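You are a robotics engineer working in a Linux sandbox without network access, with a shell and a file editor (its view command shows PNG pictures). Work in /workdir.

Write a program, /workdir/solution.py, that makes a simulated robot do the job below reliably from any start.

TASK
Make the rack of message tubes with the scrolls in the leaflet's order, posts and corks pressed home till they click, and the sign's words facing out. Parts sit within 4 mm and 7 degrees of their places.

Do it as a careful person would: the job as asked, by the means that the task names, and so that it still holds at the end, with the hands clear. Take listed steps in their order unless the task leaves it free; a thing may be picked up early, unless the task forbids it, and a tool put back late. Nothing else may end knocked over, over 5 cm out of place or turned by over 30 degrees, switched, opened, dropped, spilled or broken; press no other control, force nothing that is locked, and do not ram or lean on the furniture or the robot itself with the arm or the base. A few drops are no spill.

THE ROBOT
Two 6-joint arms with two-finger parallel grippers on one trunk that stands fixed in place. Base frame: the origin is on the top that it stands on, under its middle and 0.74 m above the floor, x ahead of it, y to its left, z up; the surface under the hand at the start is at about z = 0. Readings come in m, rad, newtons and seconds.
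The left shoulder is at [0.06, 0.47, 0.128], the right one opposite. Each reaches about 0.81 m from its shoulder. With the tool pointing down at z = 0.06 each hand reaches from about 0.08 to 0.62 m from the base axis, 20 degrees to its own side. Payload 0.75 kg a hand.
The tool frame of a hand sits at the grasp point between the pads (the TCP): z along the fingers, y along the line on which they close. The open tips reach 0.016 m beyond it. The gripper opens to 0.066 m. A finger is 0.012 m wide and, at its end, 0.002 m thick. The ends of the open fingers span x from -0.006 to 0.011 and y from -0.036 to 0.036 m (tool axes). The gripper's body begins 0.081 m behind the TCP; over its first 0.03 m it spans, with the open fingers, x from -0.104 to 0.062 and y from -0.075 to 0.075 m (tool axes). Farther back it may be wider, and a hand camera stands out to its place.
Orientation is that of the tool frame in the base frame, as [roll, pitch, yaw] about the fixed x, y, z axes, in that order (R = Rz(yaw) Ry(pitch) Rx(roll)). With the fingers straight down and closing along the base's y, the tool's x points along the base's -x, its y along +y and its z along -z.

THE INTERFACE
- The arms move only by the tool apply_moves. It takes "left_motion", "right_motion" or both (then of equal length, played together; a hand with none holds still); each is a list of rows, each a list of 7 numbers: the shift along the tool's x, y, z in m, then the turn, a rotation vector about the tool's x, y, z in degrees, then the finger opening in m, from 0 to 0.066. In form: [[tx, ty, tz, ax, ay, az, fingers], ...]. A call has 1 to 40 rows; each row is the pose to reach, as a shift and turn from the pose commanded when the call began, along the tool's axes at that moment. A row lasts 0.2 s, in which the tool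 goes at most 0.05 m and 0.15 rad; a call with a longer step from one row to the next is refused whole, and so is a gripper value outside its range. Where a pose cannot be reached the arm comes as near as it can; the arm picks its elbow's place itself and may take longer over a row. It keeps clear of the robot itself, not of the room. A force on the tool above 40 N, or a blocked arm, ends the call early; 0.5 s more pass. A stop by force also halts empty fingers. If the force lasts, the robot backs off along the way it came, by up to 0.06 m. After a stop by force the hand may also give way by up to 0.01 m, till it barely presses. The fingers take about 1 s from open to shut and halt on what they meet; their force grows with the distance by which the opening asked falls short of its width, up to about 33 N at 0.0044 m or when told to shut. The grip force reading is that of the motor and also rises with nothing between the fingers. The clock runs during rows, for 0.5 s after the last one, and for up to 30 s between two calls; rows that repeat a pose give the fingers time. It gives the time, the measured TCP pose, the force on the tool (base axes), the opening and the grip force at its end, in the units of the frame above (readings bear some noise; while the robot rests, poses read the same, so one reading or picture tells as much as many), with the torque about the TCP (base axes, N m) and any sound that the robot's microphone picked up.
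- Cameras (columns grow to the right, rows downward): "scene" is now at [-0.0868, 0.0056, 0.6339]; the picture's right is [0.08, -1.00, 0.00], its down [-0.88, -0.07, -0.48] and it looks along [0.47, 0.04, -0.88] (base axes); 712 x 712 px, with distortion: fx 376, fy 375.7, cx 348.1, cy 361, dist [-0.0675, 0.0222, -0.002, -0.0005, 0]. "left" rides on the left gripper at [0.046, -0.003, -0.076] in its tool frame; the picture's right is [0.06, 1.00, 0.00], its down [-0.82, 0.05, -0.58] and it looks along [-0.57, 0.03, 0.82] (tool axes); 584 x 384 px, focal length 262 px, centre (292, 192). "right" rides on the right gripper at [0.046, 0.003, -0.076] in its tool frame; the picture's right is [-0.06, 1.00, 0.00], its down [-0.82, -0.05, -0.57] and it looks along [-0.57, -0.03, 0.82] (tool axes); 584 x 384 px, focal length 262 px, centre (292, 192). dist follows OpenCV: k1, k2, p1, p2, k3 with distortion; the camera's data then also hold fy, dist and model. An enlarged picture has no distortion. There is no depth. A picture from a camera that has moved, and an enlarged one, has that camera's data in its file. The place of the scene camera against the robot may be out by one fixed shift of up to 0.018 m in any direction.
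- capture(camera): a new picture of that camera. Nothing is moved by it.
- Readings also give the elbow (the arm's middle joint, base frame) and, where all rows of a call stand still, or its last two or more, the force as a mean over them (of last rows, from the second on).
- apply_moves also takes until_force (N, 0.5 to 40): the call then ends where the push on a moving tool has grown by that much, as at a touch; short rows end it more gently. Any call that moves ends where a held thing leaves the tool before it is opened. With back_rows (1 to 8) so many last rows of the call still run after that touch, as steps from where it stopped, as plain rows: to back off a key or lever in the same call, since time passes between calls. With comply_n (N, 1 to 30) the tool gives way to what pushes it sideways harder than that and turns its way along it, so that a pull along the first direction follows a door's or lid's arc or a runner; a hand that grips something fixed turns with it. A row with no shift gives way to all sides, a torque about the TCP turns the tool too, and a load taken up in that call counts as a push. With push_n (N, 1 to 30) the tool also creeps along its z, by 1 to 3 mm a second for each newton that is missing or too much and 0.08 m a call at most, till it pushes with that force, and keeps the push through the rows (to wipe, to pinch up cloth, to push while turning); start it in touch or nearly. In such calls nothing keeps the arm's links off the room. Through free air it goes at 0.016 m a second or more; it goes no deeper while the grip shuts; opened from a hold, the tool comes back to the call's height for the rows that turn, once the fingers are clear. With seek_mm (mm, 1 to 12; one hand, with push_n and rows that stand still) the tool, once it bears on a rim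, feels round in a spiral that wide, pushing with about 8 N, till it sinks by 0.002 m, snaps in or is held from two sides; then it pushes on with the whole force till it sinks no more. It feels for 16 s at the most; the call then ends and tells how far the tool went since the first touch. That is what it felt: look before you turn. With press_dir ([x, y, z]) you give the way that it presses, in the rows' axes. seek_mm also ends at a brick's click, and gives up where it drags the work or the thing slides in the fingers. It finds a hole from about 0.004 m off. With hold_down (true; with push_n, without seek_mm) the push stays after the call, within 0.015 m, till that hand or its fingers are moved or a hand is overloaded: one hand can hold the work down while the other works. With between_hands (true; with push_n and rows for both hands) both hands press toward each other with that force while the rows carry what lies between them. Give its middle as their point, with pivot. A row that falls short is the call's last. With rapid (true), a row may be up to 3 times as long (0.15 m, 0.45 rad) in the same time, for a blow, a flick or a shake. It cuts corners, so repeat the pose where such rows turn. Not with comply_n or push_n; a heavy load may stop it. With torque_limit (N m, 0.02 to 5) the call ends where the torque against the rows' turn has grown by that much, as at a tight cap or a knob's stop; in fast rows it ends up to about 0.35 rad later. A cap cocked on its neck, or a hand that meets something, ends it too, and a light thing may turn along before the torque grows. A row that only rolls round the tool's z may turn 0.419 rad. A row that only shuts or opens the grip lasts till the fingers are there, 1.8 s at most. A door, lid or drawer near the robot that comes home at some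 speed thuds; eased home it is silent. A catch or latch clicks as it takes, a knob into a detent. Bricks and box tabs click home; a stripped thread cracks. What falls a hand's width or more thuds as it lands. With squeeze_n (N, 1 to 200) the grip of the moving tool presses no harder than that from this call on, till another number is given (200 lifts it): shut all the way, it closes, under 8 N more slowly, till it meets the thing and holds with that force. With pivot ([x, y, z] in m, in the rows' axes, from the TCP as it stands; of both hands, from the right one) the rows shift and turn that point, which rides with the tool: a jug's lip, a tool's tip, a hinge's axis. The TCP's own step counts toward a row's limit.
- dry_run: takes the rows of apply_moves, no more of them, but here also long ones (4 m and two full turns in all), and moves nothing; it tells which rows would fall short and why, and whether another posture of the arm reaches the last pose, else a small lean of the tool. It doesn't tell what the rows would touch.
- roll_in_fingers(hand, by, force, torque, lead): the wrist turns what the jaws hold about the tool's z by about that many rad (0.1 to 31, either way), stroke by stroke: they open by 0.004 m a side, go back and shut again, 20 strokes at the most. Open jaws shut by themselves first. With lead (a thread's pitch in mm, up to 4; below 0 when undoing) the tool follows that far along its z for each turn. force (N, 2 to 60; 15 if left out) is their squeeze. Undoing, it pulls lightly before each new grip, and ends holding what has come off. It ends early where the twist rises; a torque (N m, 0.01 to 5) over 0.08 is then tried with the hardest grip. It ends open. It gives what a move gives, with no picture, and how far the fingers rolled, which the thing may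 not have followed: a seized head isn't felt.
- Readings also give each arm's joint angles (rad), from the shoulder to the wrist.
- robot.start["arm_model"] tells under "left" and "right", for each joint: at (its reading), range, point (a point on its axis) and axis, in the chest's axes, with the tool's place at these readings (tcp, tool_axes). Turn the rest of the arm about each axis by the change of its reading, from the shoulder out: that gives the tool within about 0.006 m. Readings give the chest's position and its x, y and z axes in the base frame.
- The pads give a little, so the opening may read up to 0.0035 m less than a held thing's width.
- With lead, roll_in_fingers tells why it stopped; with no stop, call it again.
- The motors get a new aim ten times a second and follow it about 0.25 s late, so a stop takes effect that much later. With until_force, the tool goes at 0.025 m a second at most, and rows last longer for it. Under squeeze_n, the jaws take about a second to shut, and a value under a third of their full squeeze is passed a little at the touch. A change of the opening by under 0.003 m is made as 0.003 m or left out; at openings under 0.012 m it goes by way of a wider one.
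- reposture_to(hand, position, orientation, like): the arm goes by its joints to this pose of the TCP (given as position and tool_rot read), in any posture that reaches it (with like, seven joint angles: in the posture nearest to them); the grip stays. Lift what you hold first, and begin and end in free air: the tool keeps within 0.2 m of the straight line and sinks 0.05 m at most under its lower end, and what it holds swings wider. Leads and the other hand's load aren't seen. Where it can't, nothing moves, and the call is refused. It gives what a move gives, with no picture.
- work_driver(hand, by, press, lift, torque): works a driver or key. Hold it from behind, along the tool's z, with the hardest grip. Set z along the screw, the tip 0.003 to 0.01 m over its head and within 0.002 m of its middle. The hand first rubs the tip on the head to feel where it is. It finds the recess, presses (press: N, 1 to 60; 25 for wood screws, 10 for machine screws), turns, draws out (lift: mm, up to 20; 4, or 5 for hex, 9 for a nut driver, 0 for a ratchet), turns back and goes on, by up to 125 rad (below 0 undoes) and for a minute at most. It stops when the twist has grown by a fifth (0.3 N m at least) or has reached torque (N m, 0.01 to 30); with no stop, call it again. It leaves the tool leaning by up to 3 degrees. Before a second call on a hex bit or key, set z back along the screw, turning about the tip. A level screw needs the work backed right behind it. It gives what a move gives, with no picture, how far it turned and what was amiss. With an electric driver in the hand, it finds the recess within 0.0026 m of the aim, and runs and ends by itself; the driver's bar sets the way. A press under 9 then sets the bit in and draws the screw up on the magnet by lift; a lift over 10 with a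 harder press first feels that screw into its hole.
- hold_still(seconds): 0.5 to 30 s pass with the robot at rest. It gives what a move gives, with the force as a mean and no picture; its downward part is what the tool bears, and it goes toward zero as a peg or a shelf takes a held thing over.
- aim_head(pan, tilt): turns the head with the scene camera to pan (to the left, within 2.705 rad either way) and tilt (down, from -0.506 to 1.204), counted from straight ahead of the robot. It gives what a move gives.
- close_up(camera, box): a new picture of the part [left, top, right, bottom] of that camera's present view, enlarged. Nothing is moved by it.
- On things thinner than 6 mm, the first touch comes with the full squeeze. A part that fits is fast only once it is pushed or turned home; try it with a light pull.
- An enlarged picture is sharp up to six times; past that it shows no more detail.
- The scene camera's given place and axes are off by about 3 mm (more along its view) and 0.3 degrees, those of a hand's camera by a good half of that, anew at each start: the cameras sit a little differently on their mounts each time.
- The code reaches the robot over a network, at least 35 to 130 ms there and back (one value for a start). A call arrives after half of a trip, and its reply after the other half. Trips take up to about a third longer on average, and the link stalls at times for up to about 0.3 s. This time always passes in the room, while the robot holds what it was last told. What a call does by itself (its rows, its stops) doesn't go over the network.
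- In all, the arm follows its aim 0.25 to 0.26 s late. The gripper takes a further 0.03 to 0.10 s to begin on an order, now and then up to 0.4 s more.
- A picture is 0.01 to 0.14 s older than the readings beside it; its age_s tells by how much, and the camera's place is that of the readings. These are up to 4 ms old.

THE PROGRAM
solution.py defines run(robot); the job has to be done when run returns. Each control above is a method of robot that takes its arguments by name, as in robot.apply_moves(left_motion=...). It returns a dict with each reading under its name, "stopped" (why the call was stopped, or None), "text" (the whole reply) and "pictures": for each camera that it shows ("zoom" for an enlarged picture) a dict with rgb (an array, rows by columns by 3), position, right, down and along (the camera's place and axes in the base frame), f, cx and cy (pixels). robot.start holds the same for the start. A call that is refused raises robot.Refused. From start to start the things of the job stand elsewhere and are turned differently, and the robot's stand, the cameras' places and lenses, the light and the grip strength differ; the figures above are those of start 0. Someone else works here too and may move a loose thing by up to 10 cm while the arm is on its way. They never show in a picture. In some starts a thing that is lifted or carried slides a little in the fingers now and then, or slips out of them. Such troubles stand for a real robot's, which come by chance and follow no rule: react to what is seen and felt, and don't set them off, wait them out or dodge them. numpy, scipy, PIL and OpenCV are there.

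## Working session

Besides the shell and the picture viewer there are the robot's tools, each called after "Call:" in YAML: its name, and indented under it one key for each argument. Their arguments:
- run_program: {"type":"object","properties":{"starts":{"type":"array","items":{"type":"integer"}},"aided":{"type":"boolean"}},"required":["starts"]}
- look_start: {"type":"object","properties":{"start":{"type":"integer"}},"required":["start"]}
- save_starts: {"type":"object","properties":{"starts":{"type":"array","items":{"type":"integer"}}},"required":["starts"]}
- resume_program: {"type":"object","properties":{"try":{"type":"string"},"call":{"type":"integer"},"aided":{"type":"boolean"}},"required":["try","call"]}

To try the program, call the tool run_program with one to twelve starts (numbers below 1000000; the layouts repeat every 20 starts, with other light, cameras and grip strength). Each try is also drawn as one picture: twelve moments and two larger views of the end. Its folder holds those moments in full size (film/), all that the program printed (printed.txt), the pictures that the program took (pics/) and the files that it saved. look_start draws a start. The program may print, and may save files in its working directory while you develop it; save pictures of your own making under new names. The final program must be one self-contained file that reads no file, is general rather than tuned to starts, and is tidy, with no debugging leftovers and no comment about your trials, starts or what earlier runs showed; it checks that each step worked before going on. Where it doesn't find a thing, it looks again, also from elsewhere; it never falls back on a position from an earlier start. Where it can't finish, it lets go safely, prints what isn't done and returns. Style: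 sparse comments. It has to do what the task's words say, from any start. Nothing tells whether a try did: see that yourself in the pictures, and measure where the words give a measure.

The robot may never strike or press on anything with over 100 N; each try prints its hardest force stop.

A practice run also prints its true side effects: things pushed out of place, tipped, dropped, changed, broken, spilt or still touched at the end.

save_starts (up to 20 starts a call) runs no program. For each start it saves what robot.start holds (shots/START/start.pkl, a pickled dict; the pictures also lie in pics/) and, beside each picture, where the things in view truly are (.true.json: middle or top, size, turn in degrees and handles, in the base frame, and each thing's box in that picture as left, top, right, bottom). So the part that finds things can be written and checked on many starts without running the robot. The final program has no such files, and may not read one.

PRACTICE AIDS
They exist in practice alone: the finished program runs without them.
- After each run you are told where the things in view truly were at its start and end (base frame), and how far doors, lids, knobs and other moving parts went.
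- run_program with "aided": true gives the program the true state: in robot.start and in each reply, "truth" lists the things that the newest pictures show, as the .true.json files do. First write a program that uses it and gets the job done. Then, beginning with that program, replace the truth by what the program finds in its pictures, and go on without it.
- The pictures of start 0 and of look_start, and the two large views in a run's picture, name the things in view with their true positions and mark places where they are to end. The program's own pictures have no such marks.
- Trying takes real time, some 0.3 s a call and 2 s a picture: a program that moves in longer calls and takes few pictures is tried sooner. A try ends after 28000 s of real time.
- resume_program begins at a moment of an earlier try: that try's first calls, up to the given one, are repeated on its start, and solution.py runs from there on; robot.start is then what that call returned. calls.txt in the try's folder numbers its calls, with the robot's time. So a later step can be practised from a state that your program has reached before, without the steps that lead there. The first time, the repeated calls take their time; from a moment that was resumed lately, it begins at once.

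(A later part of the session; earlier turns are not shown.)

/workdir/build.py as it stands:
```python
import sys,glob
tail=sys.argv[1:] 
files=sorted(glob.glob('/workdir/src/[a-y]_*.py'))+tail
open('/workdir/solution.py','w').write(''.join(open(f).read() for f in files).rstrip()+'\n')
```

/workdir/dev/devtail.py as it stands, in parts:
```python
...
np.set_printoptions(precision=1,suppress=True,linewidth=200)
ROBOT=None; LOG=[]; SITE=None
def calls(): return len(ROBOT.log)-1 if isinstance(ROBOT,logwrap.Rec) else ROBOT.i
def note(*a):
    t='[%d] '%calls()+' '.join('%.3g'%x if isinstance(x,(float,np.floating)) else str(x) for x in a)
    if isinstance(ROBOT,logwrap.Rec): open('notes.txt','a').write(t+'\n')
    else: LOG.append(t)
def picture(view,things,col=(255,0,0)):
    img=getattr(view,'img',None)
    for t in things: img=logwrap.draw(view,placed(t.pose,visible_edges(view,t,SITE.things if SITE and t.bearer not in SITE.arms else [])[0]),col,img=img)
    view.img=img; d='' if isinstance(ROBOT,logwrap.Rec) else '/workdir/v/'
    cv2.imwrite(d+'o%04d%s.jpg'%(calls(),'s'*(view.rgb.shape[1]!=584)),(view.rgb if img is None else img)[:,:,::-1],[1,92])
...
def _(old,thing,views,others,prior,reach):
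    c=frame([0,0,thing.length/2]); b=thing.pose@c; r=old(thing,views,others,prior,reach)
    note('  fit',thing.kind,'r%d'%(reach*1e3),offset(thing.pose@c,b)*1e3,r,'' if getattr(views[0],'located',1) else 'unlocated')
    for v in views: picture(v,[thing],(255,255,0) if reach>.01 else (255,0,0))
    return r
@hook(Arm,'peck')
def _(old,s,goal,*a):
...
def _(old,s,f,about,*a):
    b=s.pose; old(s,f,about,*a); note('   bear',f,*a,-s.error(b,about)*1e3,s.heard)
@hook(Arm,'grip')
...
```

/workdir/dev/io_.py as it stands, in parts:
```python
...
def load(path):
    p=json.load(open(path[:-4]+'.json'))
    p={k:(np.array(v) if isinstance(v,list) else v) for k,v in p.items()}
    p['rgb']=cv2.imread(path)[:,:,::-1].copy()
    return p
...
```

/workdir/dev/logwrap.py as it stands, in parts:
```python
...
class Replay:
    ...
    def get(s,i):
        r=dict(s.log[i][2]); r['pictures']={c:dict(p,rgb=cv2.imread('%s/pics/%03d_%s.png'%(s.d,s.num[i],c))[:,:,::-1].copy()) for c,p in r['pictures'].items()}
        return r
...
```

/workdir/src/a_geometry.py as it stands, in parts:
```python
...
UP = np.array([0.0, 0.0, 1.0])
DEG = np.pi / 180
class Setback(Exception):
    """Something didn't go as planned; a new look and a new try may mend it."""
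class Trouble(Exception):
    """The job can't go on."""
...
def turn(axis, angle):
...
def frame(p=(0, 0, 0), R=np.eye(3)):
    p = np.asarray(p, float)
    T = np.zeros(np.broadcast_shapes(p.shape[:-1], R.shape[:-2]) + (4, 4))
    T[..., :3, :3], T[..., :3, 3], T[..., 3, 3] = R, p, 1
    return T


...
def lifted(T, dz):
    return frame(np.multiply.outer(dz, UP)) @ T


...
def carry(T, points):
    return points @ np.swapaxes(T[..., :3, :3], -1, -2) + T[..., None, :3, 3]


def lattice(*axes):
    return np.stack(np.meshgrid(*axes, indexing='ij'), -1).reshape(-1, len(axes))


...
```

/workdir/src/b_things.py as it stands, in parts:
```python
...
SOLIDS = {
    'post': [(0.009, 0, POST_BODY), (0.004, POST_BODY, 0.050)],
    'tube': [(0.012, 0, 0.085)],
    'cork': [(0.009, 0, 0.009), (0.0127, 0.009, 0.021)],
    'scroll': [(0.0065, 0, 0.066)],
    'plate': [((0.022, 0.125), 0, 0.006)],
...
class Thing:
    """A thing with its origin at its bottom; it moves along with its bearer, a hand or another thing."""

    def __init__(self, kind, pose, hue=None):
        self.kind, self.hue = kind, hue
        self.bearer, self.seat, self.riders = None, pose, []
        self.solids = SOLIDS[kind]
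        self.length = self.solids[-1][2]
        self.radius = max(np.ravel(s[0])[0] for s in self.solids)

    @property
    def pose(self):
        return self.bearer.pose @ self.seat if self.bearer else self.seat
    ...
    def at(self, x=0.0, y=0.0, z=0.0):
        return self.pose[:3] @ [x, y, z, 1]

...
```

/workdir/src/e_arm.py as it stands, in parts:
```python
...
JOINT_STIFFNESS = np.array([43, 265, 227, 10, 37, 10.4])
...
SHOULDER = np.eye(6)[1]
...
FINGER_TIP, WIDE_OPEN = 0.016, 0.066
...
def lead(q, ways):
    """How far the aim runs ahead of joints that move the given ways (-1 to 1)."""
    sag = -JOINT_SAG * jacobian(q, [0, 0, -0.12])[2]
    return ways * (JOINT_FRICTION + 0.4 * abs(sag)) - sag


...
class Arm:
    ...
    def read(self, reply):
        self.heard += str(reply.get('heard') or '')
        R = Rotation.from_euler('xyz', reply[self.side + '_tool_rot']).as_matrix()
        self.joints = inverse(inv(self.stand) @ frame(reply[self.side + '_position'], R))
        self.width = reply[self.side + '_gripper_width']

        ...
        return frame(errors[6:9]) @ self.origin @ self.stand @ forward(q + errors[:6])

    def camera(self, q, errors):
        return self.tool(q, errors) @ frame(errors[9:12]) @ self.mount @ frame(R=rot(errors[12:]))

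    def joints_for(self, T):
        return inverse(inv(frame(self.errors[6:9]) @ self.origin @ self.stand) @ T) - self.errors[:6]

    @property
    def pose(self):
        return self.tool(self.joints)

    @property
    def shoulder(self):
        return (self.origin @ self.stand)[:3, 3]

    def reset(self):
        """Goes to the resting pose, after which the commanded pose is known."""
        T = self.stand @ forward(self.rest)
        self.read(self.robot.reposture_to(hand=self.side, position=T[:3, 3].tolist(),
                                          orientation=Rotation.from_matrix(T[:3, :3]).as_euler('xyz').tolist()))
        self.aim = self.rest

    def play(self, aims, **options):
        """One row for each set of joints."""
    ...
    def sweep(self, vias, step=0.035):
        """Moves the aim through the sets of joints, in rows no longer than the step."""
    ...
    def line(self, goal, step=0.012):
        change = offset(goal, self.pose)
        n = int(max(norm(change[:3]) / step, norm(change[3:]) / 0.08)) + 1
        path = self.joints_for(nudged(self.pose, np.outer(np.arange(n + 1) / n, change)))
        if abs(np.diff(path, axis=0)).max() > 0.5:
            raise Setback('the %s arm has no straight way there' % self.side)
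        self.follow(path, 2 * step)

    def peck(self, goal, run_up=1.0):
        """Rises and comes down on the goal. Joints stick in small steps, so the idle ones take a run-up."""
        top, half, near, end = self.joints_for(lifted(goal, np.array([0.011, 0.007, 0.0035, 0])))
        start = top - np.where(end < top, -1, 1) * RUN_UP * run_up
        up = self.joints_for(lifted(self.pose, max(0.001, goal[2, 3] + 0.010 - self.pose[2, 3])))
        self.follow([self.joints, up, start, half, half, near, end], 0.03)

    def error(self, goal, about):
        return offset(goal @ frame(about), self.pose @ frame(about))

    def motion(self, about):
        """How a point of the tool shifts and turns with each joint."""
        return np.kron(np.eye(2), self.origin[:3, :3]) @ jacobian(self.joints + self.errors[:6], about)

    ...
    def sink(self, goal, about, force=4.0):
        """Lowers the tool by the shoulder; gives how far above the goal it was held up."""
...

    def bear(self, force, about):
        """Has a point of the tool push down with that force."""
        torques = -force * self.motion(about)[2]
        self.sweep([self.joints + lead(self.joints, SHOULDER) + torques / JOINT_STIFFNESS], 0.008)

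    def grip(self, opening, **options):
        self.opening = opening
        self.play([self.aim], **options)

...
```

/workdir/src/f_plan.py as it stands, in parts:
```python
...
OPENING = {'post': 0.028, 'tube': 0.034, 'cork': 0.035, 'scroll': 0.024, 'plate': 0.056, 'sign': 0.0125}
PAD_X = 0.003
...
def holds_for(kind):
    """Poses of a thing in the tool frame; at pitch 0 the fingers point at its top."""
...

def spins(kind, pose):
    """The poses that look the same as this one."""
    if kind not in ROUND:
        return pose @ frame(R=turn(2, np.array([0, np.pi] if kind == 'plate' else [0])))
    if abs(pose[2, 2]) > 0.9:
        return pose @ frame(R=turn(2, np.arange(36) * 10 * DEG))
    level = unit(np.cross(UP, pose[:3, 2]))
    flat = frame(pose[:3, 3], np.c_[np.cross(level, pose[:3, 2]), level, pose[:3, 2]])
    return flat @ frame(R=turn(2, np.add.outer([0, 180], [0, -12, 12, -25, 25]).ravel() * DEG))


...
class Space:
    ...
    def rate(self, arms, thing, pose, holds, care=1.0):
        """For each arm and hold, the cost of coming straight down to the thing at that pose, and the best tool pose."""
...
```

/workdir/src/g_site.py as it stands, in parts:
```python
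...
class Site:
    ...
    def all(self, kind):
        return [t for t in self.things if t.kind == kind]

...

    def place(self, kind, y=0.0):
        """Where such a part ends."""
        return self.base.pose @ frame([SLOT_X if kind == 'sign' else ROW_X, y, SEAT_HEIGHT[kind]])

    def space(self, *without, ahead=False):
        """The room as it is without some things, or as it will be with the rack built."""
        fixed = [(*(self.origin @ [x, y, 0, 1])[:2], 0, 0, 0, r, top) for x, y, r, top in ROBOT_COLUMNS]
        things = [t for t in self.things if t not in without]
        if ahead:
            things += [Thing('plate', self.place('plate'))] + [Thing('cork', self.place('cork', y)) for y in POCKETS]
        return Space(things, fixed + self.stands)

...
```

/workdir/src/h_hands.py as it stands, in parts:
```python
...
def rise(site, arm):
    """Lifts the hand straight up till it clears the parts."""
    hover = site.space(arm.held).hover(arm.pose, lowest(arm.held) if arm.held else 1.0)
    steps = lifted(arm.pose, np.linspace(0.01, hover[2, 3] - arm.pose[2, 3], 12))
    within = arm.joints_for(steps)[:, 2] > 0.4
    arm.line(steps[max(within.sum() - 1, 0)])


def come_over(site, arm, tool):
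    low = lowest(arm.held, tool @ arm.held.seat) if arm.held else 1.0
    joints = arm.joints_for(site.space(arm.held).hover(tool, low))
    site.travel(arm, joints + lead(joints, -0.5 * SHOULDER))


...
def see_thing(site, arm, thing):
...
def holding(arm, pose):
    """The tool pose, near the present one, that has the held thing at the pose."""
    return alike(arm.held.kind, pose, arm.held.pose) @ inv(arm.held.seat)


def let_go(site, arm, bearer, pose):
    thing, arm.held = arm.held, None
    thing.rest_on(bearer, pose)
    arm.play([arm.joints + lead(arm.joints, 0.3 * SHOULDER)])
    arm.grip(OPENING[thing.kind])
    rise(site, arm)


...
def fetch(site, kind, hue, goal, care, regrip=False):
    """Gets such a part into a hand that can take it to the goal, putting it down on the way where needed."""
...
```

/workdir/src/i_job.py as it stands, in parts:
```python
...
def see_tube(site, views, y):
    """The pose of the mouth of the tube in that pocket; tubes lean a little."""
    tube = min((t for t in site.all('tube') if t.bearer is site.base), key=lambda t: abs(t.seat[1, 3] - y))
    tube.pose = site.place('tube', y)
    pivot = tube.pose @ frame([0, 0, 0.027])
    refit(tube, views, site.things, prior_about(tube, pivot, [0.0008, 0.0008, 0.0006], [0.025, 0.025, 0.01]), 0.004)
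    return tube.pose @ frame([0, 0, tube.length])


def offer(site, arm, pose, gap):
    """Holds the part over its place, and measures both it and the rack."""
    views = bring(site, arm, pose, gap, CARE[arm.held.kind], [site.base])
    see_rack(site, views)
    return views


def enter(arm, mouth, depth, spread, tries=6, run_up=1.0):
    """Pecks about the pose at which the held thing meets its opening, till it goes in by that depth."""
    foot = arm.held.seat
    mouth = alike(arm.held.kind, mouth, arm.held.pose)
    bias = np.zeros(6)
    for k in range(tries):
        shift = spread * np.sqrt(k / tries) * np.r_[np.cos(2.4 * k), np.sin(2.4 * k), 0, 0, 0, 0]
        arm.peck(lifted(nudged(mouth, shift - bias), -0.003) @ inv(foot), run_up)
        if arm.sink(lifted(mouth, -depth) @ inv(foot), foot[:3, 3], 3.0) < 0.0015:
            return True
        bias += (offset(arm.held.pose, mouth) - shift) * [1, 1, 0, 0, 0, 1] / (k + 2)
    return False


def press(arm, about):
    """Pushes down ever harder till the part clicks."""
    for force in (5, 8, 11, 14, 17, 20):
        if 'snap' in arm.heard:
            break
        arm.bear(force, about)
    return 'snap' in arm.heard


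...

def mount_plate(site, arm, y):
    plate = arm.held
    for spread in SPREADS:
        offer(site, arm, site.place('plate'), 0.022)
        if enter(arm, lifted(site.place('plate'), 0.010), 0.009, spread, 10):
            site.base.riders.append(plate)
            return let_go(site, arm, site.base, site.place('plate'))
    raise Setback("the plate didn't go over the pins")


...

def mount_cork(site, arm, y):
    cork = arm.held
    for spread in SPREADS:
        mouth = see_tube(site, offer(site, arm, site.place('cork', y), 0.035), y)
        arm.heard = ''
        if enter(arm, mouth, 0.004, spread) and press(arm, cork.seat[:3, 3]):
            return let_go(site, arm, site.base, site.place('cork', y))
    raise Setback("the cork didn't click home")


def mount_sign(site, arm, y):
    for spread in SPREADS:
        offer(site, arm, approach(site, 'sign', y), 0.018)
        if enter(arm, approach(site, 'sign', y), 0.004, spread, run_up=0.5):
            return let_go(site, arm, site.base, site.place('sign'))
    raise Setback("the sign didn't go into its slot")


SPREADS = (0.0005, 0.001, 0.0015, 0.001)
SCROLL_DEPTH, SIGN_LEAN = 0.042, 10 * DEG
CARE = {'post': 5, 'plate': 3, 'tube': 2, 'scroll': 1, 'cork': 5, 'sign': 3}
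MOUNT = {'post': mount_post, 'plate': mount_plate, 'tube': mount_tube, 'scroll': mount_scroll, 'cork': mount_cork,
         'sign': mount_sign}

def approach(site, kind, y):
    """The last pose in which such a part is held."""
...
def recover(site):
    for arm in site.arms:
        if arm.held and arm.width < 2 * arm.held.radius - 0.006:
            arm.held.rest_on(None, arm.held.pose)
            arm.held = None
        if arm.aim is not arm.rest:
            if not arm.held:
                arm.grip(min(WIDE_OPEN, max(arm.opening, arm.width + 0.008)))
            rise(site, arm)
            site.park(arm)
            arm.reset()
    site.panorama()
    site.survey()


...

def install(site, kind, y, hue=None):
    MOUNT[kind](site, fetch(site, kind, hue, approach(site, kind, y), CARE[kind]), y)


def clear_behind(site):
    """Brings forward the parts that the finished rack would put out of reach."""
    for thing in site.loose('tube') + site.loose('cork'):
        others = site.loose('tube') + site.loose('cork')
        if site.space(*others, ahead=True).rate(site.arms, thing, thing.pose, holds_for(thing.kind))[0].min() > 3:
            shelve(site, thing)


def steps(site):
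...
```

View /workdir/v/a.png

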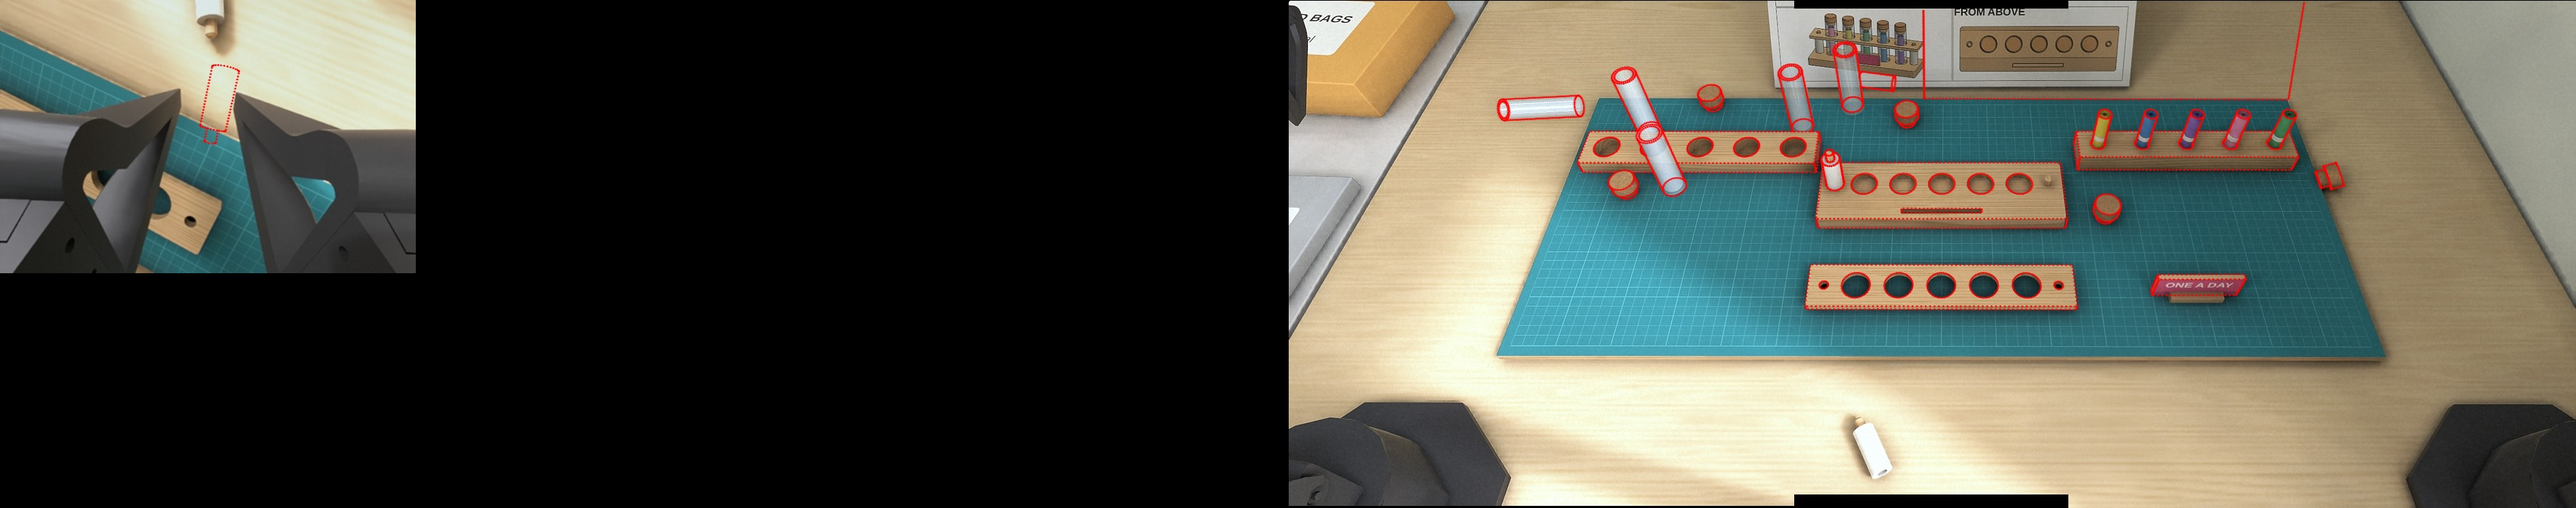

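```bash
cd /workdir; python3 - <<'EOF'
import pickle,numpy as np
L=pickle.load(open('/workdir/runs/015_start0/log.pkl','rb'))
print(L[52][2]['truth'][:3], len(L[52][2]['truth']))
print([ (x['name'][-8:] if 'name' in x else x) for x in L[69][2]['truth']])
print(L[69][2]['text'][:600])
EOF
python3 - <<'EOF'
p='/workdir/src/e_arm.py'; s=open(p).read()
a=s.index('    def bear(self'); b=s.index('    def grip(self')
s=s[:a]+'''    def bear(self, force, about, track):
        """Has a point of the tool push down with that force, on the upright through the track pose."""
        q = self.joints_for(lifted(track, -self.error(track, about)[2]))
        self.sweep([q + lead(q, SHOULDER) - force * self.motion(about)[2] / JOINT_STIFFNESS], 0.008)

'''+s[b:]
open(p,'w').write(s)

p='/workdir/src/f_plan.py'; s=open(p).read()
s=s.replace('''def spins(kind, pose):''','''def pokes_for(kind):
    """Poses of a thing in the tool frame that have the lowest corner of the shut fingers on its top."""
    turns = holds_for(kind)[:, :3, :3]
    turns = turns[turns[:, 2, 2] < -0.8]
    tips = lattice([PAD_X], [0], [FINGER_TIP]) - np.outer(np.sign(turns[:, 0, 2].round(3)), [0.005, 0, 0])
    return frame(tips, turns) @ frame([0, 0, -SOLIDS[kind][-1][2]])


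def spins(kind, pose):''')
open(p,'w').write(s)

p='/workdir/src/i_job.py'; s=open(p).read()
a=s.index('def press(arm'); b=s.index('def mount_plate')
s=s[:a]+'''def press(arm, about, track, most):
    """Pushes down ever harder till the part clicks."""
    for force in range(4, most + 1, 4):
        if 'snap' not in arm.heard:
            arm.bear(force, about, track)
    return 'snap' in arm.heard


def tamp(site, thing, most):
    """Presses on the part's top with shut fingers; tells whether it clicked."""
    pokes = pokes_for(thing.kind)
    cost, tools = site.space(thing).rate(site.arms, thing, thing.pose, pokes, 8)
    if not np.isfinite(cost).any():
        raise Setback('no room to press the %s' % thing.kind)
    a, h = np.unravel_index(cost.argmin(), cost.shape)
    arm, tool, tip = site.arms[a], tools[a, h], carry(pokes[h], thing.length * UP[None])[0]
    arm.opening = OPENING[thing.kind]
    come_over(site, arm, tool)
    arm.line(lifted(tool, 0.02))
    before = thing.at(z=thing.length)
    see_thing(site, arm, thing)
    tool = frame(thing.at(z=thing.length) - before) @ tool
    arm.grip(0.001)
    arm.peck(lifted(tool, 0.001))
    arm.sink(lifted(tool, -0.010), tip, 2.0)
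    arm.heard = ''
    clicked = abs(arm.error(tool, tip)[2]) < 0.008 and press(arm, tip, arm.pose, most)
    arm.play([arm.joints + lead(arm.joints, 0)])
    rise(site, arm)
    return clicked


def snap_in(site, arm, y, mouth, spread):
    """Sets a post or cork on its opening and presses it home; false where it didn't find the opening."""
    thing = arm.held
    arm.heard = ''
    if not enter(arm, mouth, 0.006, spread):
        return False
    clicked = press(arm, thing.seat[:3, 3], holding(arm, mouth), 16 if thing.kind == 'post' else 8)
    let_go(site, arm, site.base, site.place(thing.kind, y) if clicked else mouth @ frame([0, 0, -0.007]))
    if not (clicked or tamp(site, thing, 32) or tamp(site, thing, 32)):
        raise Trouble("the %s didn't click home" % thing.kind)
    thing.pose = site.place(thing.kind, y)
    return True


def mount_post(site, arm, y):
    post = arm.held
    for spread in SPREADS:
        offer(site, arm, site.place('post', y), 0.028)
        if snap_in(site, arm, y, lifted(site.place('post', y), 0.010), spread):
            return site.base.riders.append(post)
    raise Setback("the post didn't go over its stud")


'''+s[b:]
a=s.index('def mount_cork'); b=s.index('def mount_sign')
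s=s[:a]+'''def mount_cork(site, arm, y):
    for spread in SPREADS:
        mouth = see_tube(site, offer(site, arm, site.place('cork', y), 0.035), y)
        if snap_in(site, arm, y, mouth, 1.5 * spread):
            return
    raise Setback("the cork didn't go into its tube")


'''+s[b:]
open(p,'w').write(s)
p='/workdir/dev/devtail.py'; s=open(p).read()
s=s.replace("note('   bear',f,*a,-s.error(b,about)*1e3,s.heard)","note('   bear',f,-s.error(a[0],about)*1e3,'F',ROBOT.log[-1][2][s.side+'_ft_force'] if isinstance(ROBOT,logwrap.Rec) else '',s.heard)")
s=s.replace("    for v in views: picture(v,[thing],(255,255,0) if reach>.01 else (255,0,0))\n","    for v in views:\n        if reach<.01: picture(v,[thing],(255,255,0) if thing.bearer in SITE.arms else (255,0,0))\n")
s=s.replace("    img=getattr(view,'img',None)\n","    img=IMG.get(id(view.rgb),(0,None))[1]\n").replace("    view.img=img; d=","    if len(IMG)>6: IMG.pop(next(iter(IMG)))\n    IMG[id(view.rgb)]=view.rgb,img; d=").replace("ROBOT=None; LOG=[]","IMG={}; ROBOT=None; LOG=[]")
open(p,'w').write(s)
EOF
python3 build.py dev/devtail.py; ls runs/015_start1/state14* runs/015_start3/state14* | sed 's#^#/workdir/#' > dev/resume.txt; cat dev/resume.txt; sed -n '378,380p' runs/015_start1/calls.txt
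```

```text
[{'name': 'rack top plate', 'centre': [0.27, 0.015, 0.021], 'size': [0.25, 0.044, 0.006], 'yaw': -90.0, 'tilt': 0, 'foot_top_z': [0.018, 0.024]}, {'name': 'message tube', 'centre': [0.475, 0.343, 0.053], 'size': [0.026, 0.024, 0.085], 'yaw': 100.0, 'tilt': 0, 'foot_top_z': [0.01, 0.095]}, {'name': 'pink message scroll', 'centre': [0.437, -0.292, 0.046], 'size': [0.013, 0.013, 0.066], 'yaw': -90.0, 'tilt': 0, 'foot_top_z': [0.013, 0.079]}] 16
['op plate', 'age tube', 'e scroll', 'age tube', 'e scroll', 'age tube', 'e scroll', 'age tube', 'e scroll', 'age tube', 'e scroll', 'ack sign', 'ack post', 'ack post', ' stopper', ' stopper']
5.02 times; it has an f, cx and cy of its own
/workdir/runs/015_start1/state14_379.pkl
/workdir/runs/015_start3/state14_373.pkl
378 542.8 s apply_moves
379 544.0 s apply_moves
380 548.0 s apply_moves
```

Call:
resume_program:
  try: "015_start1"
  call: 379
  aided: true

```text
start 1: the program ran to its end; ended at 988 s after 320 calls; force stops 1, the hardest at 40 N; side effects: tubes cork4 is still touched; picture: runs/016_start1/film.png
truly, at the start (base frame, m): rack top plate middle [0.27, 0.015, 0.021], turned -90.0 degrees; message tube middle [0.371, 0.306, 0.053], turned -169.0 degrees; pink message scroll middle [0.437, -0.292, 0.046], turned -90.0 degrees; message tube middle [0.489, 0.397, 0.053], turned 82.0 degrees; yellow message scroll middle [0.437, -0.151, 0.046], turned -90.0 degrees; message tube middle [0.351, 0.247, 0.053], turned 26.0 degrees; green message scroll middle [0.437, -0.339, 0.046], turned -90.0 degrees; message tube middle [0.483, 0.153, 0.053], turned 164.0 degrees; blue message scroll middle [0.437, -0.198, 0.046], turned -90.0 degrees; message tube middle [0.5, 0.091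, 0.053], turned 12.0 degrees; purple message scroll middle [0.437, -0.245, 0.046], turned -90.0 degrees; rack sign middle [0.27, -0.225, 0.025], turned -90.0 degrees; rack post middle [0.277, 0.167, 0.019], turned 40.0 degrees; rack post middle [0.268, 0.212, 0.019], turned 153.0 degrees; cork stopper middle [0.501, 0.347, 0.021], turned 47.0 degrees; cork stopper middle [0.351, 0.386, 0.021], turned 54.0 degrees
truly, at the end (base frame, m): rack top plate middle [0.385, 0.021, 0.069], turned -90.0 degrees; message tube middle [0.385, -0.02, 0.062], turned 159.0 degrees; pink message scroll middle [0.385, 0.101, 0.057], turned -34.0 degrees; message tube middle [0.385, -0.061, 0.062], turned 32.0 degrees; yellow message scroll middle [0.385, 0.062, 0.057], turned -60.0 degrees; message tube middle [0.384, 0.022, 0.062], turned 38.0 degrees; green message scroll middle [0.382, 0.024, 0.057], turned -12.0 degrees; message tube middle [0.386, 0.06, 0.062], turned 133.0 degrees; blue message scroll middle [0.384, -0.02, 0.057], turned -64.0 degrees; message tube middle [0.385, 0.1, 0.062], turned 0.0 degrees; purple message scroll middle [0.383, -0.059, 0.057], turned -70.0 degrees; rack sign middle [0.27, -0.225, 0.025], turned -90.0 degrees; rack post middle [0.386, 0.13, 0.051], turned -74.0 degrees; rack post middle [0.384, -0.09, 0.051], turned 131.0 degrees; cork stopper middle [0.384, 0.023, 0.106], turned 17.0 degrees; cork stopper middle [0.386, 0.06, 0.107], turned 14.0 degrees
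setback: stopped in row 1 (left hand): the force on the tool passed its limit at 40 N (the readings are from after the stop); the commanded pose is now the measured one
setback: the cork didn't go into its tube
setback: the cork didn't go into its tube
not done too many setbacks
```

```bash
cd /workdir; ls runs | tail -2; grep -vE "r12|grip" runs/016*/notes.txt | cut -c1-130 | head -120
```

```text
015_start3
016_start1
[0] STEP 14 cork 0.08
[0] PLAN cork cost 0.763 left from [-190.8   70.5   10.5] up 1.0 pitch 12 goal cpu 0.4
[4]   fit cork r7 [ 0.7  1.2  0.  -1.1 -0.5  0. ] 0.883 
[7]   sink 1 [-0.2  0.2  0.2 -3.  -2.4  1. ] push 2.4 snap
[13]   fit cork r4 [ 0.2 -0.6 -0.  -1.2 -0.5 -0. ] 0.601 
[13]   fit base r5 [ 0.2 -0.1 -0.1 -0.3 -0.5  0.1] 0.667 
[13]   fit tube r4 [  0.3   0.3   0.3 -15.4   1.8  -0. ] 0.433 
[14]   peck [ 0.5 -0.3  0.6 -1.9 -8.8 -5.1] push 1.9 
[15]   sink 1 [-0.9  0.1 -1.   5.4  2.6 -4.8] push 0.7 
[16]    bear 4 [-0.8  0.2 -9.3  7.2  6.5 -0.7] F [2.0, -2.4, 7.3] 
[17]    bear 8 [ 0.1  0.5 -9.6  9.1 -1.1 -2.1] F [6.4, -7.6, 16.1] 
[23]   fit cork r7 [ -0.3   0.   -0.7   1.8 -13.7   0.2] 0.872 
[25]   peck [-0.5 -0.5 -0.2 -4.1  0.5 -3.3] push -7.4 
[27]   sink 2 [-0.8 -0.2  9.8 -1.1  3.2 -3.3] push 5.6 
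[28]    bear 4 [-0. -0. -0. -0. -0. -0.] F [-6.1, 6.7, 5.9] 
[29]    bear 8 [-0.   0.  -0.2 -0.   0.  -0. ] F [5.1, -5.9, 15.1] 
[30]    bear 12 [ 0.   0.2 -0.4  2.1 -0.8  0. ] F [7.9, -8.7, 21.2] 
[31]    bear 16 [ 0.1  0.3 -1.4  4.1 -1.7 -0. ] F [2.1, -2.6, 19.5] snap
[33] STEP 15 cork 0.04
[33] PLAN cork cost 0.79 left from [-14.3 370.6  20. ] up 1.0 pitch 12 goal cpu 0.4
[36]   fit cork r7 [-0.5  0.7 -0.4 -0.2 -0.5 -0. ] 0.867 
[39]   sink 1 [-0.5 -0.3 -0.1 -0.1  3.3 -6.4] push 2.8 snap
[45]   fit cork r4 [ 0.2 -0.3 -0.8  0.5 -0.2  0. ] 0.552 
[45]   fit base r5 [ 0.1 -0.  -0.3 -0.1 -0.2 -0.3] 0.676 
[45]   fit tube r4 [ 0.6  0.7  0.  -1.  19.9 -0. ] 0.497 
[46]   peck [ 0.2 -0.4  0.4 -2.8 -0.6 -3.1] push 0.3 
[47]   sink 1 [-0.1  0.2 -0.7  2.6  4.  -3.3] push 0.2 
[48]    bear 4 [ 0.2 -0.5 -8.4  3.4  1.  -1.6] F [5.5, -6.1, 9.5] 
[49]    bear 8 [-0.3 -0.2 -8.9  6.1  0.4 -2.2] F [0.9, -2.4, 12.7] 
[55]   fit cork r7 [ -0.7   0.   -0.2 -14.9 -12.2   0.3] 0.833 
[57]   peck [-0.  -0.8 -0.7  2.4 -1.1 -6. ] push -21.6 
[58]   sink 1 [-0.3 -0.2 10.1  2.1 -3.1 -6.1] push 4.3 
[59]    bear 4 [-0.   0.  -0.1  0.  -0.  -0. ] F [-0.6, 3.3, 7.0] 
[60]    bear 8 [-0.  -0.1 -0.2 -0.  -0.  -0. ] F [-2.0, 2.9, 9.3] 
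[61]    bear 12 [ 0.6 -0.2 -0.9 -0.5 -3.  -0.1] F [7.2, -7.8, 19.3] 
[62]    bear 16 [ 0.1  0.1 -1.6  1.1  0.8 -0.1] F [14.5, -16.3, 27.0] snap
[64] STEP 16 cork 0
[64] PLAN cork cost 0.77 left from [135.6 331.8  20. ] up 1.0 pitch 12 goal cpu 0.3
[67]   fit cork r7 [-0.5  0.3 -0.5 -0.1 -0.8 -0. ] 0.858 
[70]   sink 1 [-0.9  0.   0.1 -0.5 -0.4 -0.8] push 2.7 snap
[76]   fit cork r4 [-0.1 -0.2 -1.2  1.7  2.   0. ] 0.563 
[76]   fit base r5 [-0.  -0.  -0.3  0.4  0.4  0.3] 0.687 
[76]   fit tube r4 [ 0.6  0.7  0.  -3.2 16.7  0. ] 0.505 
[77]   peck [-0.1 -0.3 -1.5  2.5 -2.7 -0.5] push -0.8 
[80]   sink 3 [-0.1 -0.7  0.2 -0.4  0.2 -0.4] push 1.5 
[81]    bear 4 [-0.6 -0.2 -8.4  3.5  1.4  0.1] F [-2.7, 1.3, 4.8] 
[82]    bear 8 [-0.5 -0.2 -8.8  4.5 -0.2  0.5] F [7.2, -8.9, 14.8] 
[88]   fit cork r7 [ -0.7  -0.   -0.6 -11.  -33.2   0.3] 0.876 
[90]   peck [-0.6 -1.1 -0.1 -3.6 -4.2 -6.5] push -14.7 
[92]   sink 2 [-0.6 -0.7 10.5 -2.1 -2.9 -6.5] push 4.9 
[93]    bear 4 [-0.   0.  -0.1 -0.   0.  -0. ] F [2.8, -4.4, 10.8] 
[94]    bear 8 [-0.1  0.3 -0.2  0.7 -0.7 -1.8] F [9.3, -11.6, 16.9] 
[95]    bear 12 [-1.6  2.4 -0.8 12.4  7.1 -1.2] F [-9.3, 13.4, 9.6] 
[96]    bear 16 [-1.6  2.2 -1.  10.9  5.8 -1.2] F [6.8, -9.3, 24.1] 
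[97] SETBACK stopped in row 1 (left hand): the force on the tool passed its limit at 40 N (the readings are from after the stop); 
[97] RECOVER
[135] SURVEY c[ -43 -281   20]:1.35 c[ 106 -102   20]:1.29
[135] PLAN cork cost 1.73 right from [ -43.  -280.9   19.8] up 1.0 pitch 12 goal cpu 0.2
[138]   fit cork r7 [ 0.2 -0.3 -0.1  0.4 -1.3  0. ] 0.904 
[140]   sink 0 [-0.5  0.1  3.   2.8 -5.3 -0.3] push 4.9 snap
[146]   fit cork r4 [-0.2  0.  -0.7  1.5 -0.   0. ] 0.514 
[146]   fit base r5 [-0.3  0.3  0.  -1.  -0.4 -0.7] 0.667 
[146]   fit tube r4 [-0.6 -0.1  0.1 -1.2 -4.7  0. ] 0.571 
[147]   peck [  1.3   0.7  13.6  17.6 -19.8   1.8] push -8.6 
[148]   sink 1 [  1.5   1.4  16.2  23.9 -22.9   2.8] push 3.7 
[149]   peck [  1.8   0.1  13.4  15.8 -21.1   3.7] push -0.9 
[150]   sink 1 [  0.5  -0.3  16.5  20.3 -23.3   2.4] push 5.5 
[151]   peck [  0.8   0.9  13.1  17.1 -20.7   1.8] push -0.2 
[152]   sink 1 [  0.2   0.3  16.1  20.3 -23.4  -0.6] push 4.1 
[153]   peck [  1.5   0.2  13.1  20.3 -23.4   2.4] push 2.0 
[154]   sink 1 [  0.   -0.6  16.6  17.6 -19.8   1.8] push 4.7 
[155]   peck [  2.3   0.4  13.3  16.2 -20.3  -0.1] push -1.9 
[156]   sink 1 [  0.8  -0.1  16.2  20.7 -22.5  -2.4] push 3.8 
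[157]   peck [  2.3   0.7  13.5  15.8 -21.2  -0.7] push -2.8 
[158]   sink 1 [  1.8  -0.2  16.4  21.6 -25.2  -2.9] push 5.3 
[162]   fit cork r4 [ 0.2  0.3 -0.6 -3.6  1.2 -0. ] 0.522 
[162]   fit base r5 [-0.1  0.5 -0.  -0.2 -2.6 -0.5] 0.648 
[162]   fit tube r4 [ -0.7  -0.3   0.   -0.4 -14.3   0. ] 0.496 
[163]   peck [ -0.5   1.4  12.6  20.  -16.3  -1.1] push -7.3 
[165]   sink 2 [  0.1   2.5  15.5  24.5 -22.9  -2.1] push 5.4 
[166]   peck [  0.7   2.9  12.4  21.7 -17.2  -4.2] push -0.7 
[167]   sink 1 [  0.2   2.2  15.3  28.  -20.4  -3.1] push 6.1 
[168]   peck [  0.6   3.   12.4  20.9 -18.9  -5.7] push 0.6 
[169]   sink 1 [  0.2  -0.   15.3  25.3 -23.4  -4. ] push 7.8 
[170]   peck [  0.7   1.5  12.5  19.5 -12.7   1.5] push -0.4 
[171]   sink 1 [  1.5   0.8  15.2  24.9 -21.9   5.2] push 6.6 
[172]   peck [  1.5   1.5  11.1  20.  -16.3  -5.1] push 1.6 
[173]   sink 1 [ -0.5  -0.8  14.   19.1 -20.2  -4. ] push 5.9 
[174]   peck [ -0.3   2.8  10.6  17.3 -12.7  -3.4] push -1.7 
[175]   sink 1 [  0.6   0.4  13.5  24.4 -18.5  -1.1] push 5.7 
[179]   fit cork r4 [ 0.3  0.8  0.9  3.3 -1.4  0. ] 0.475 
[179]   fit base r5 [-0.   0.3  0.1 -0.2 -1.8  0.4] 0.686 
[179]   fit tube r4 [-0.6  0.   0.1 -1.2 -5.  -0. ] 0.595 
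[180]   peck [  1.2   0.4  11.9  13.4 -17.9   2.6] push -10.2 
[182]   sink 2 [  1.6   1.2  14.8  17.9 -20.1   5.6] push 5.0 
[183]   peck [  0.7   1.3  11.7  16.5 -16.2   2.1] push -1.7 
[184]   sink 1 [ -0.5   1.6  14.6  20.1 -20.2  -1.2] push 3.3 
[185]   peck [  1.9   0.6  11.7  12.9 -18.8  -0.2] push -1.8 
[186]   sink 1 [  1.2  -1.3  14.7  17.4 -21.   -2.6] push 3.4 
[187]   peck [ -1.3   3.3  11.5  20.5 -14.9   6.7] push -2.6 
[189]   sink 2 [ -1.5   3.5  14.4  24.6 -18.    6.7] push 7.5 
[190]   peck [  2.4   0.6  11.4  15.6 -18.   -1.1] push -0.9 
[191]   sink 1 [  0.2  -0.7  14.4  21.9 -23.3  -4.6] push 5.6 
[192]   peck [ -0.3   2.4  11.5  20.1 -20.2   5.2] push 0.9 
[193]   sink 1 [  0.4   0.2  14.4  21.9 -21.    2.9] push 4.8 
[197]   fit cork r4 [-0.  -0.2  0.4 -1.5 -0.2 -0. ] 0.481 
[197]   fit base r5 [-0.   0.5  0.  -0.1 -1.5 -0.1] 0.684 
[197]   fit tube r4 [ -0.8   0.1   0.1  -1.5 -12.9  -0. ] 0.51 
[198]   peck [ -0.6   2.   12.   18.3 -18.1  -0.7] push -8.6 
[200]   sink 2 [ -0.5   2.6  14.9  21.9 -17.7  -0.2] push 4.6 
[201]   peck [  0.5   3.   11.8  19.2 -16.4  -2.3] push -2.7 
[202]   sink 1 [  0.2   2.1  14.7  22.7 -20.4  -1.6] push 4.7 
[203]   peck [  2.4   0.9  11.9  15.6 -16.7  -1.3] push -1.3 
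[204]   sink 1 [  2.5  -1.8  14.9  23.6 -23.   -2.1] push 7.4 
[205]   peck [  2.4  -0.1  12.1  14.8 -20.7  -1.7] push 0.4 
[206]   sink 1 [  2.4  -0.9  15.   21.  -23.8  -0.6] push 7.5 
[207]   peck [  0.1   2.6  11.6  20.1 -16.8  -3.4] push 0.6 
[208]   sink 1 [ -2.1   1.2  14.7  26.3 -20.   -0.1] push 7.5 
[209]   peck [  2.    0.   11.9  16.5 -19.3   0.6] push 1.8 
[210]   sink 1 [  2.4  -2.1  15.   21.9 -22.    1.9] push 7.9 
```

```bash
cd /workdir; python3 - <<'EOF'
import pickle
L=pickle.load(open('/workdir/runs/016_start1/log.pkl','rb'))
print(L[97][2]['text'][:300],L[97][2].get('heard'),L[97][2]['left_ft_force'])
EOF
python3 - <<'EOF'
p='/workdir/src/i_job.py'; s=open(p).read()
a=s.index('def press(arm'); b=s.index('def tamp')
s=s[:a]+'''def press(arm, about, track, forces):
    """Pushes down ever harder till the part clicks."""
    for force in forces:
        try:
            arm.bear(force, about, track)
        except Setback:
            if arm.lost:
                raise
        if 'snap' in arm.heard:
            return True
    return False


'''+s[b:]
s=s.replace("def tamp(site, thing, most):","def tamp(site, thing, forces):").replace("press(arm, tip, arm.pose, most)","press(arm, tip, arm.pose, forces)")
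s=s.replace("16 if thing.kind == 'post' else 8)","(4, 9, 14, 17) if thing.kind == 'post' else (4, 7))")
a=s.index("    if not (clicked or tamp("); b=s.index("def mount_post")
s=s[:a]+'''    thing.home = clicked
    return True


'''+s[b:]
s=s.replace('''        if arm.sink(lifted(mouth, -depth) @ inv(foot), foot[:3, 3], 3.0) < 0.0015:
            return True
''','''        short = arm.sink(lifted(mouth, -depth) @ inv(foot), foot[:3, 3], 3.0)
        if short < 0.0015:
            return True
        if short > depth + 0.005:
            raise Setback('something is in the way of the %s' % arm.held.kind)
''')
a=s.index('def mount_sign'); b=s.index('SPREADS = ')
s=s[:a]+'''def mount_sign(site, arm, y):
    """The hand fits beside the plate only if it leans, so the sign goes in aslant and is then righted."""
    sign = arm.held
    for spread in SPREADS:
        offer(site, arm, approach(site, 'sign', y), 0.018)
        if enter(arm, approach(site, 'sign', y), 0.004, spread, run_up=0.5):
            arm.line(holding(arm, lifted(site.place('sign'), 0.001) @ frame(R=turn(1, -0.5 * SIGN_LEAN))), 0.002)
            arm.sink(lifted(arm.pose, -0.006), sign.seat[:3, 3], 3.0)
            return let_go(site, arm, site.base, site.place('sign'))
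    raise Setback("the sign didn't go into its slot")


'''+s[b:]
s=s.replace("SIGN_LEAN = 0.042, 10 * DEG","SIGN_LEAN = 0.042, 9 * DEG")
a=s.index('def install'); b=s.index('def clear_behind')
s=s[:a]+'''def install(site, kind, y, hue=None):
    if not site.mounted(kind, y):
        MOUNT[kind](site, fetch(site, kind, hue, approach(site, kind, y), CARE[kind]), y)
    part = site.mounted(kind, y)
    if kind in ('post', 'cork') and not part.home:
        if not tamp(site, part, (8, 13, 16, 19, 22, 26)):
            raise Setback("the %s didn't click home" % kind)
        part.pose = site.place(kind, y)
    part.home = True


'''+s[b:]
s=s.replace("min((t for t in site.all('tube') if t.bearer is site.base), key=lambda t: abs(t.seat[1, 3] - y))","site.mounted('tube', y)")
open(p,'w').write(s)
p='/workdir/src/g_site.py'; s=open(p).read()
s=s.replace('''    def place(self''','''    def mounted(self, kind, y):
        return next((t for t in self.all(kind) if t.bearer is self.base and abs(t.seat[1, 3] - y) < 0.015), None)

    def place(self''')
open(p,'w').write(s)
p='/workdir/src/b_things.py'; s=open(p).read()
s=s.replace('''another thing."""

    def __init__''','''another thing."""
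    home = False

    def __init__''')
open(p,'w').write(s)
p='/workdir/src/e_arm.py'; s=open(p).read()
s=s.replace('''    def reset(self):''','''    @property
    def lost(self):
        """Whether the fingers have shut on nothing where they held a thing."""
        return self.held is not None and self.width < 1.1 * self.held.radius

    def reset(self):''')
open(p,'w').write(s)
p='/workdir/src/i_job.py'; s=open(p).read()
s=s.replace("if arm.held and arm.width < 2 * arm.held.radius - 0.006:","if arm.lost:")
open(p,'w').write(s)
EOF
python3 build.py dev/devtail.py
```

```text
t: 669.1
left_position: [0.3895, 0.0146, 0.1365]
left_tool_rot: [-3.105, 0.201, 2.305]
left_ft_force: [8.0, -11.7, 5.9]
left_wrist_torque: [0.33, 0.17, -0.01]
left_gripper_width: 0.0
left_gripper_force: 20.7
left_joint angles: [0.939, 0.616, 0.0, 0.976, 0.017, 1.347, 0.096]
left_elbow: [0.1909, 0.29 snap [8.0, -11.7, 5.9]
```

Call:
resume_program:
  try: "015_start1"
  call: 379
  aided: true

```text
start 1: the program ran to its end; ended at 852 s after 234 calls; force stops 0; side effects: none; picture: runs/017_start1/film.png
truly, at the start (base frame, m): rack top plate middle [0.27, 0.015, 0.021], turned -90.0 degrees; message tube middle [0.371, 0.306, 0.053], turned -169.0 degrees; pink message scroll middle [0.437, -0.292, 0.046], turned -90.0 degrees; message tube middle [0.489, 0.397, 0.053], turned 82.0 degrees; yellow message scroll middle [0.437, -0.151, 0.046], turned -90.0 degrees; message tube middle [0.351, 0.247, 0.053], turned 26.0 degrees; green message scroll middle [0.437, -0.339, 0.046], turned -90.0 degrees; message tube middle [0.483, 0.153, 0.053], turned 164.0 degrees; blue message scroll middle [0.437, -0.198, 0.046], turned -90.0 degrees; message tube middle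 [0.5, 0.091, 0.053], turned 12.0 degrees; purple message scroll middle [0.437, -0.245, 0.046], turned -90.0 degrees; rack sign middle [0.27, -0.225, 0.025], turned -90.0 degrees; rack post middle [0.277, 0.167, 0.019], turned 40.0 degrees; rack post middle [0.268, 0.212, 0.019], turned 153.0 degrees; cork stopper middle [0.501, 0.347, 0.021], turned 47.0 degrees; cork stopper middle [0.351, 0.386, 0.021], turned 54.0 degrees
truly, at the end (base frame, m): rack top plate middle [0.392, 0.016, 0.069], turned -90.0 degrees; message tube middle [0.391, -0.025, 0.063], turned 160.0 degrees; pink message scroll middle [0.39, 0.098, 0.057], turned -33.0 degrees; message tube middle [0.391, -0.065, 0.063], turned 32.0 degrees; yellow message scroll middle [0.39, 0.059, 0.057], turned -59.0 degrees; message tube middle [0.391, 0.016, 0.063], turned 17.0 degrees; green message scroll middle [0.39, 0.019, 0.057], turned -36.0 degrees; message tube middle [0.391, 0.056, 0.063], turned 134.0 degrees; blue message scroll middle [0.39, -0.024, 0.057], turned -63.0 degrees; message tube middle [0.39, 0.096, 0.063], turned 1.0 degrees; purple message scroll middle [0.389, -0.063, 0.057], turned -70.0 degrees; rack sign middle [0.357, 0.016, 0.035], turned -90.0 degrees; rack post middle [0.39, 0.126, 0.051], turned -73.0 degrees; rack post middle [0.392, -0.094, 0.051], turned 131.0 degrees; cork stopper middle [0.391, 0.016, 0.107], turned -3.0 degrees; cork stopper middle [0.391, 0.056, 0.107], turned 14.0 degrees
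```

```bash
cd /workdir; grep -E "STEP|SETB|bear|peck" runs/017*/notes.txt | awk '/STEP 14/,/STEP 19/' | cut -c1-110 | head -60;  awk '/STEP 19/,/xx/' runs/017*/notes.txt | cut -c1-110 | head -50
```

```text
[0] STEP 14 cork 0.08
[14]   peck [-0.  -0.7  0.9  2.1 -5.1 -4.7] push -0.0 
[16]    bear 4 [-0.5 -0.5 -9.6  7.3  3.4 -1.6] F [4.3, -3.6, 8.3] 
[17]    bear 7 [  0.6  -1.1 -10.1   2.   -5.   -0.6] F [5.0, -6.0, 14.4] 
[25]   peck [-0.4  0.3  0.4 -0.6 -1.3 -7. ] push 1.7 
[27]    bear 8 [-0.1  0.2 -0.2  1.5  1.3  0. ] F [1.5, -2.2, 10.9] 
[28]    bear 13 [ 0.2  0.2 -0.5  1.3 -1.5 -0. ] F [8.9, -10.0, 21.0] 
[29]    bear 16 [ 0.   0.6 -1.5  2.8 -0.2 -0.1] F [5.9, -7.0, 21.5] snap
[31] STEP 15 cork 0.04
[44]   peck [-0.7 -0.2 -0.3 -1.2  0.7 -6.3] push -1.8 
[47]    bear 4 [ 0.1  0.7 -8.2  6.7  1.1  0.7] F [3.0, -3.3, 9.1] 
[48]    bear 7 [-0.2  0.7 -8.7  6.7  1.1  0.7] F [7.3, -10.4, 14.7] 
[56]   peck [-0.3  0.3  0.3  6.1  3.6  0. ] push -21.7 
[59]    bear 8 [-0.4  0.1  0.   1.8  0.7  0. ] F [-2.4, 3.4, 10.5] 
[60]    bear 13 [-0.5  0.2 -0.3  1.9  0.8 -2. ] F [1.6, -1.8, 17.0] 
[61]    bear 16 [-0.8  0.4 -0.6  3.7  1.5 -2. ] F [8.5, -10.1, 24.5] 
[62]    bear 19 [-0.9  0.4 -1.5  1.5  1.7 -2.1] F [14.5, -17.3, 30.5] snap
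[64] STEP 16 cork 0
[77]   peck [-0.4 -0.1 -2.   2.1  1.1 -0.5] push -0.9 
[79]    bear 4 [-0.6  0.7 -8.1  7.3  2.1 -1.7] F [5.9, -8.2, 9.6] 
[80]    bear 7 [ 0.1 -0.4 -8.9  3.  -4.1 -3.3] F [6.7, -8.8, 14.8] 
[88]   peck [-0.6 -0.9  0.2  2.5 -4.5  2.3] push -18.9 
[90]    bear 8 [ 0.2  0.1 -0.4  1.3 -1.5  0.4] F [9.4, -10.1, 17.9] 
[91]    bear 13 [-0.7  1.5 -1.4  8.   4.6  0.5] F [11.3, -14.5, 21.2] snap
[93] STEP 17 cork -0.04
[107]   peck [-0.3  0.3 -0.1 -0.4 -4.   3.5] push 0.7 
[109]    bear 4 [ -1.   -0.3 -10.3  -8.2   1.5  -1.5] F [-0.7, 0.3, 4.2] 
[110]    bear 7 [ -0.    0.4 -11.2  -6.2  -2.2  -2. ] F [7.2, 9.2, 13.7] 
[118]   peck [-1.6  0.7 -1.6 -0.2  2.4  2.9] push -12.1 
[121]    bear 8 [-0.2 -1.3 -0.3 -5.1  0.5  0.8] F [-4.8, -4.4, 9.6] 
[122]    bear 13 [-0.5 -1.5 -1.5 -6.6 -1.1  2.3] F [1.0, 3.8, 16.9] snap
[124] STEP 18 cork -0.08
[137]   peck [-0.2  1.4  0.   1.1 -1.4  2.6] push -1.1 
[140]   peck [-0.1  1.3 -0.3  5.1 -2.4  2.4] push -7.7 
[144]   peck [-0.3  0.6 -0.2  2.  -4.1  2.8] push -6.9 
[148]   peck [-0.4  0.7  0.7  6.  -2.8  5.4] push 2.3 
[150]   peck [-0.6  0.9 -0.2  4.2 -4.1  7.7] push -6.3 
[154]   peck [-0.9  1.3  0.7  1.1 -1.4  8.6] push 0.1 
[161]   peck [ 0.7  0.2  0.2  3.5 -1.5  0.8] push 0.5 
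[164]   peck [ 0.5 -0.5  1.1 -0.5  1.5 -5.9] push -8.7 
[167]   peck [ 0.8 -0.2 -1.2 -0.3 -4.8 -3.5] push -8.2 
[171]   peck [ 0.  -0.2  0.3 -0.5  1.5 -3.2] push -0.3 
[175]   peck [-0.2  0.5 -0.7  0.5 -0.5 -3.6] push -8.7 
[179]   peck [ 0.3 -0.   0.3  1.7 -3.8 -4.2] push 0.0 
[186]   peck [ 0.5  0.1  0.2  3.5 -1.5  1.2] push 0.9 
[189]   peck [ 0.6  0.3 -0.4  0.3 -4.1 -1. ] push -8.9 
[193]   peck [ 0.6  0.1 -0.5 -1.9 -3.6  1.1] push -9.1 
[197]   peck [ 0.5 -0.2 -0.6 -0.5  1.5 -1.5] push -1.0 
[200]    bear 4 [ 0.  -0.1 -9.1 -4.5  4.5  0. ] F [1.8, 3.4, 7.4] 
[201]    bear 7 [  0.   -0.6 -10.4  -6.1   5.8  -2. ] F [-5.1, -5.2, 5.4] 
[209]   peck [ 0.8  0.1 -2.2 -3.2  0.3 -5.6] push -22.3 
[211]    bear 8 [ 0.3  0.1 -0.3 -0.   0.   0. ] F [3.0, 4.3, 14.8] 
[212]    bear 13 [ 0.6  0.4 -1.7  1.3 -2.5  0. ] F [10.0, 12.8, 23.0] snap
[214] STEP 19 sign 0
[214] STEP 19 sign 0
[214] PLAN sign cost 34.5 right from [ -95.  -239.8   24.9] up 1.0 pitch -12 goal cpu 0.0
[217]   fit sign r7 [ 0.1 -0.2 -0.1  0.1 -0.1 -5.4] 0.905 
[220]   sink 1 [ 0.5  0.3  0.3  1.3 -1.   0.7] push 0.1 snap
[221]   grip 0 3.8
[226]   fit sign r4 [-0.2  0.1  0.1 -6.  -1.3 -1. ] 0.661 
[226]   fit sign r12 [ 0.5  0.1 -1.  -8.3  1.3 -5.7] 0.639 
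[226]   fit base r5 [ 0.   0.1  0.2 -0.3 -1.  -0. ] 0.494 
[227]   peck [ 1.3 -0.5  0.4  3.7 -1.2 -1.5] push 1.2 snap
[228]   sink 1 [ 1.2 -0.2  0.2  3.7 -1.2 -1.5] push 1.3 snap
[230]   sink 1 [ 0.  -0.4  5.8 -2.1  1.8  0.4] push 4.1 snap
[232]   grip 12.5 13
```

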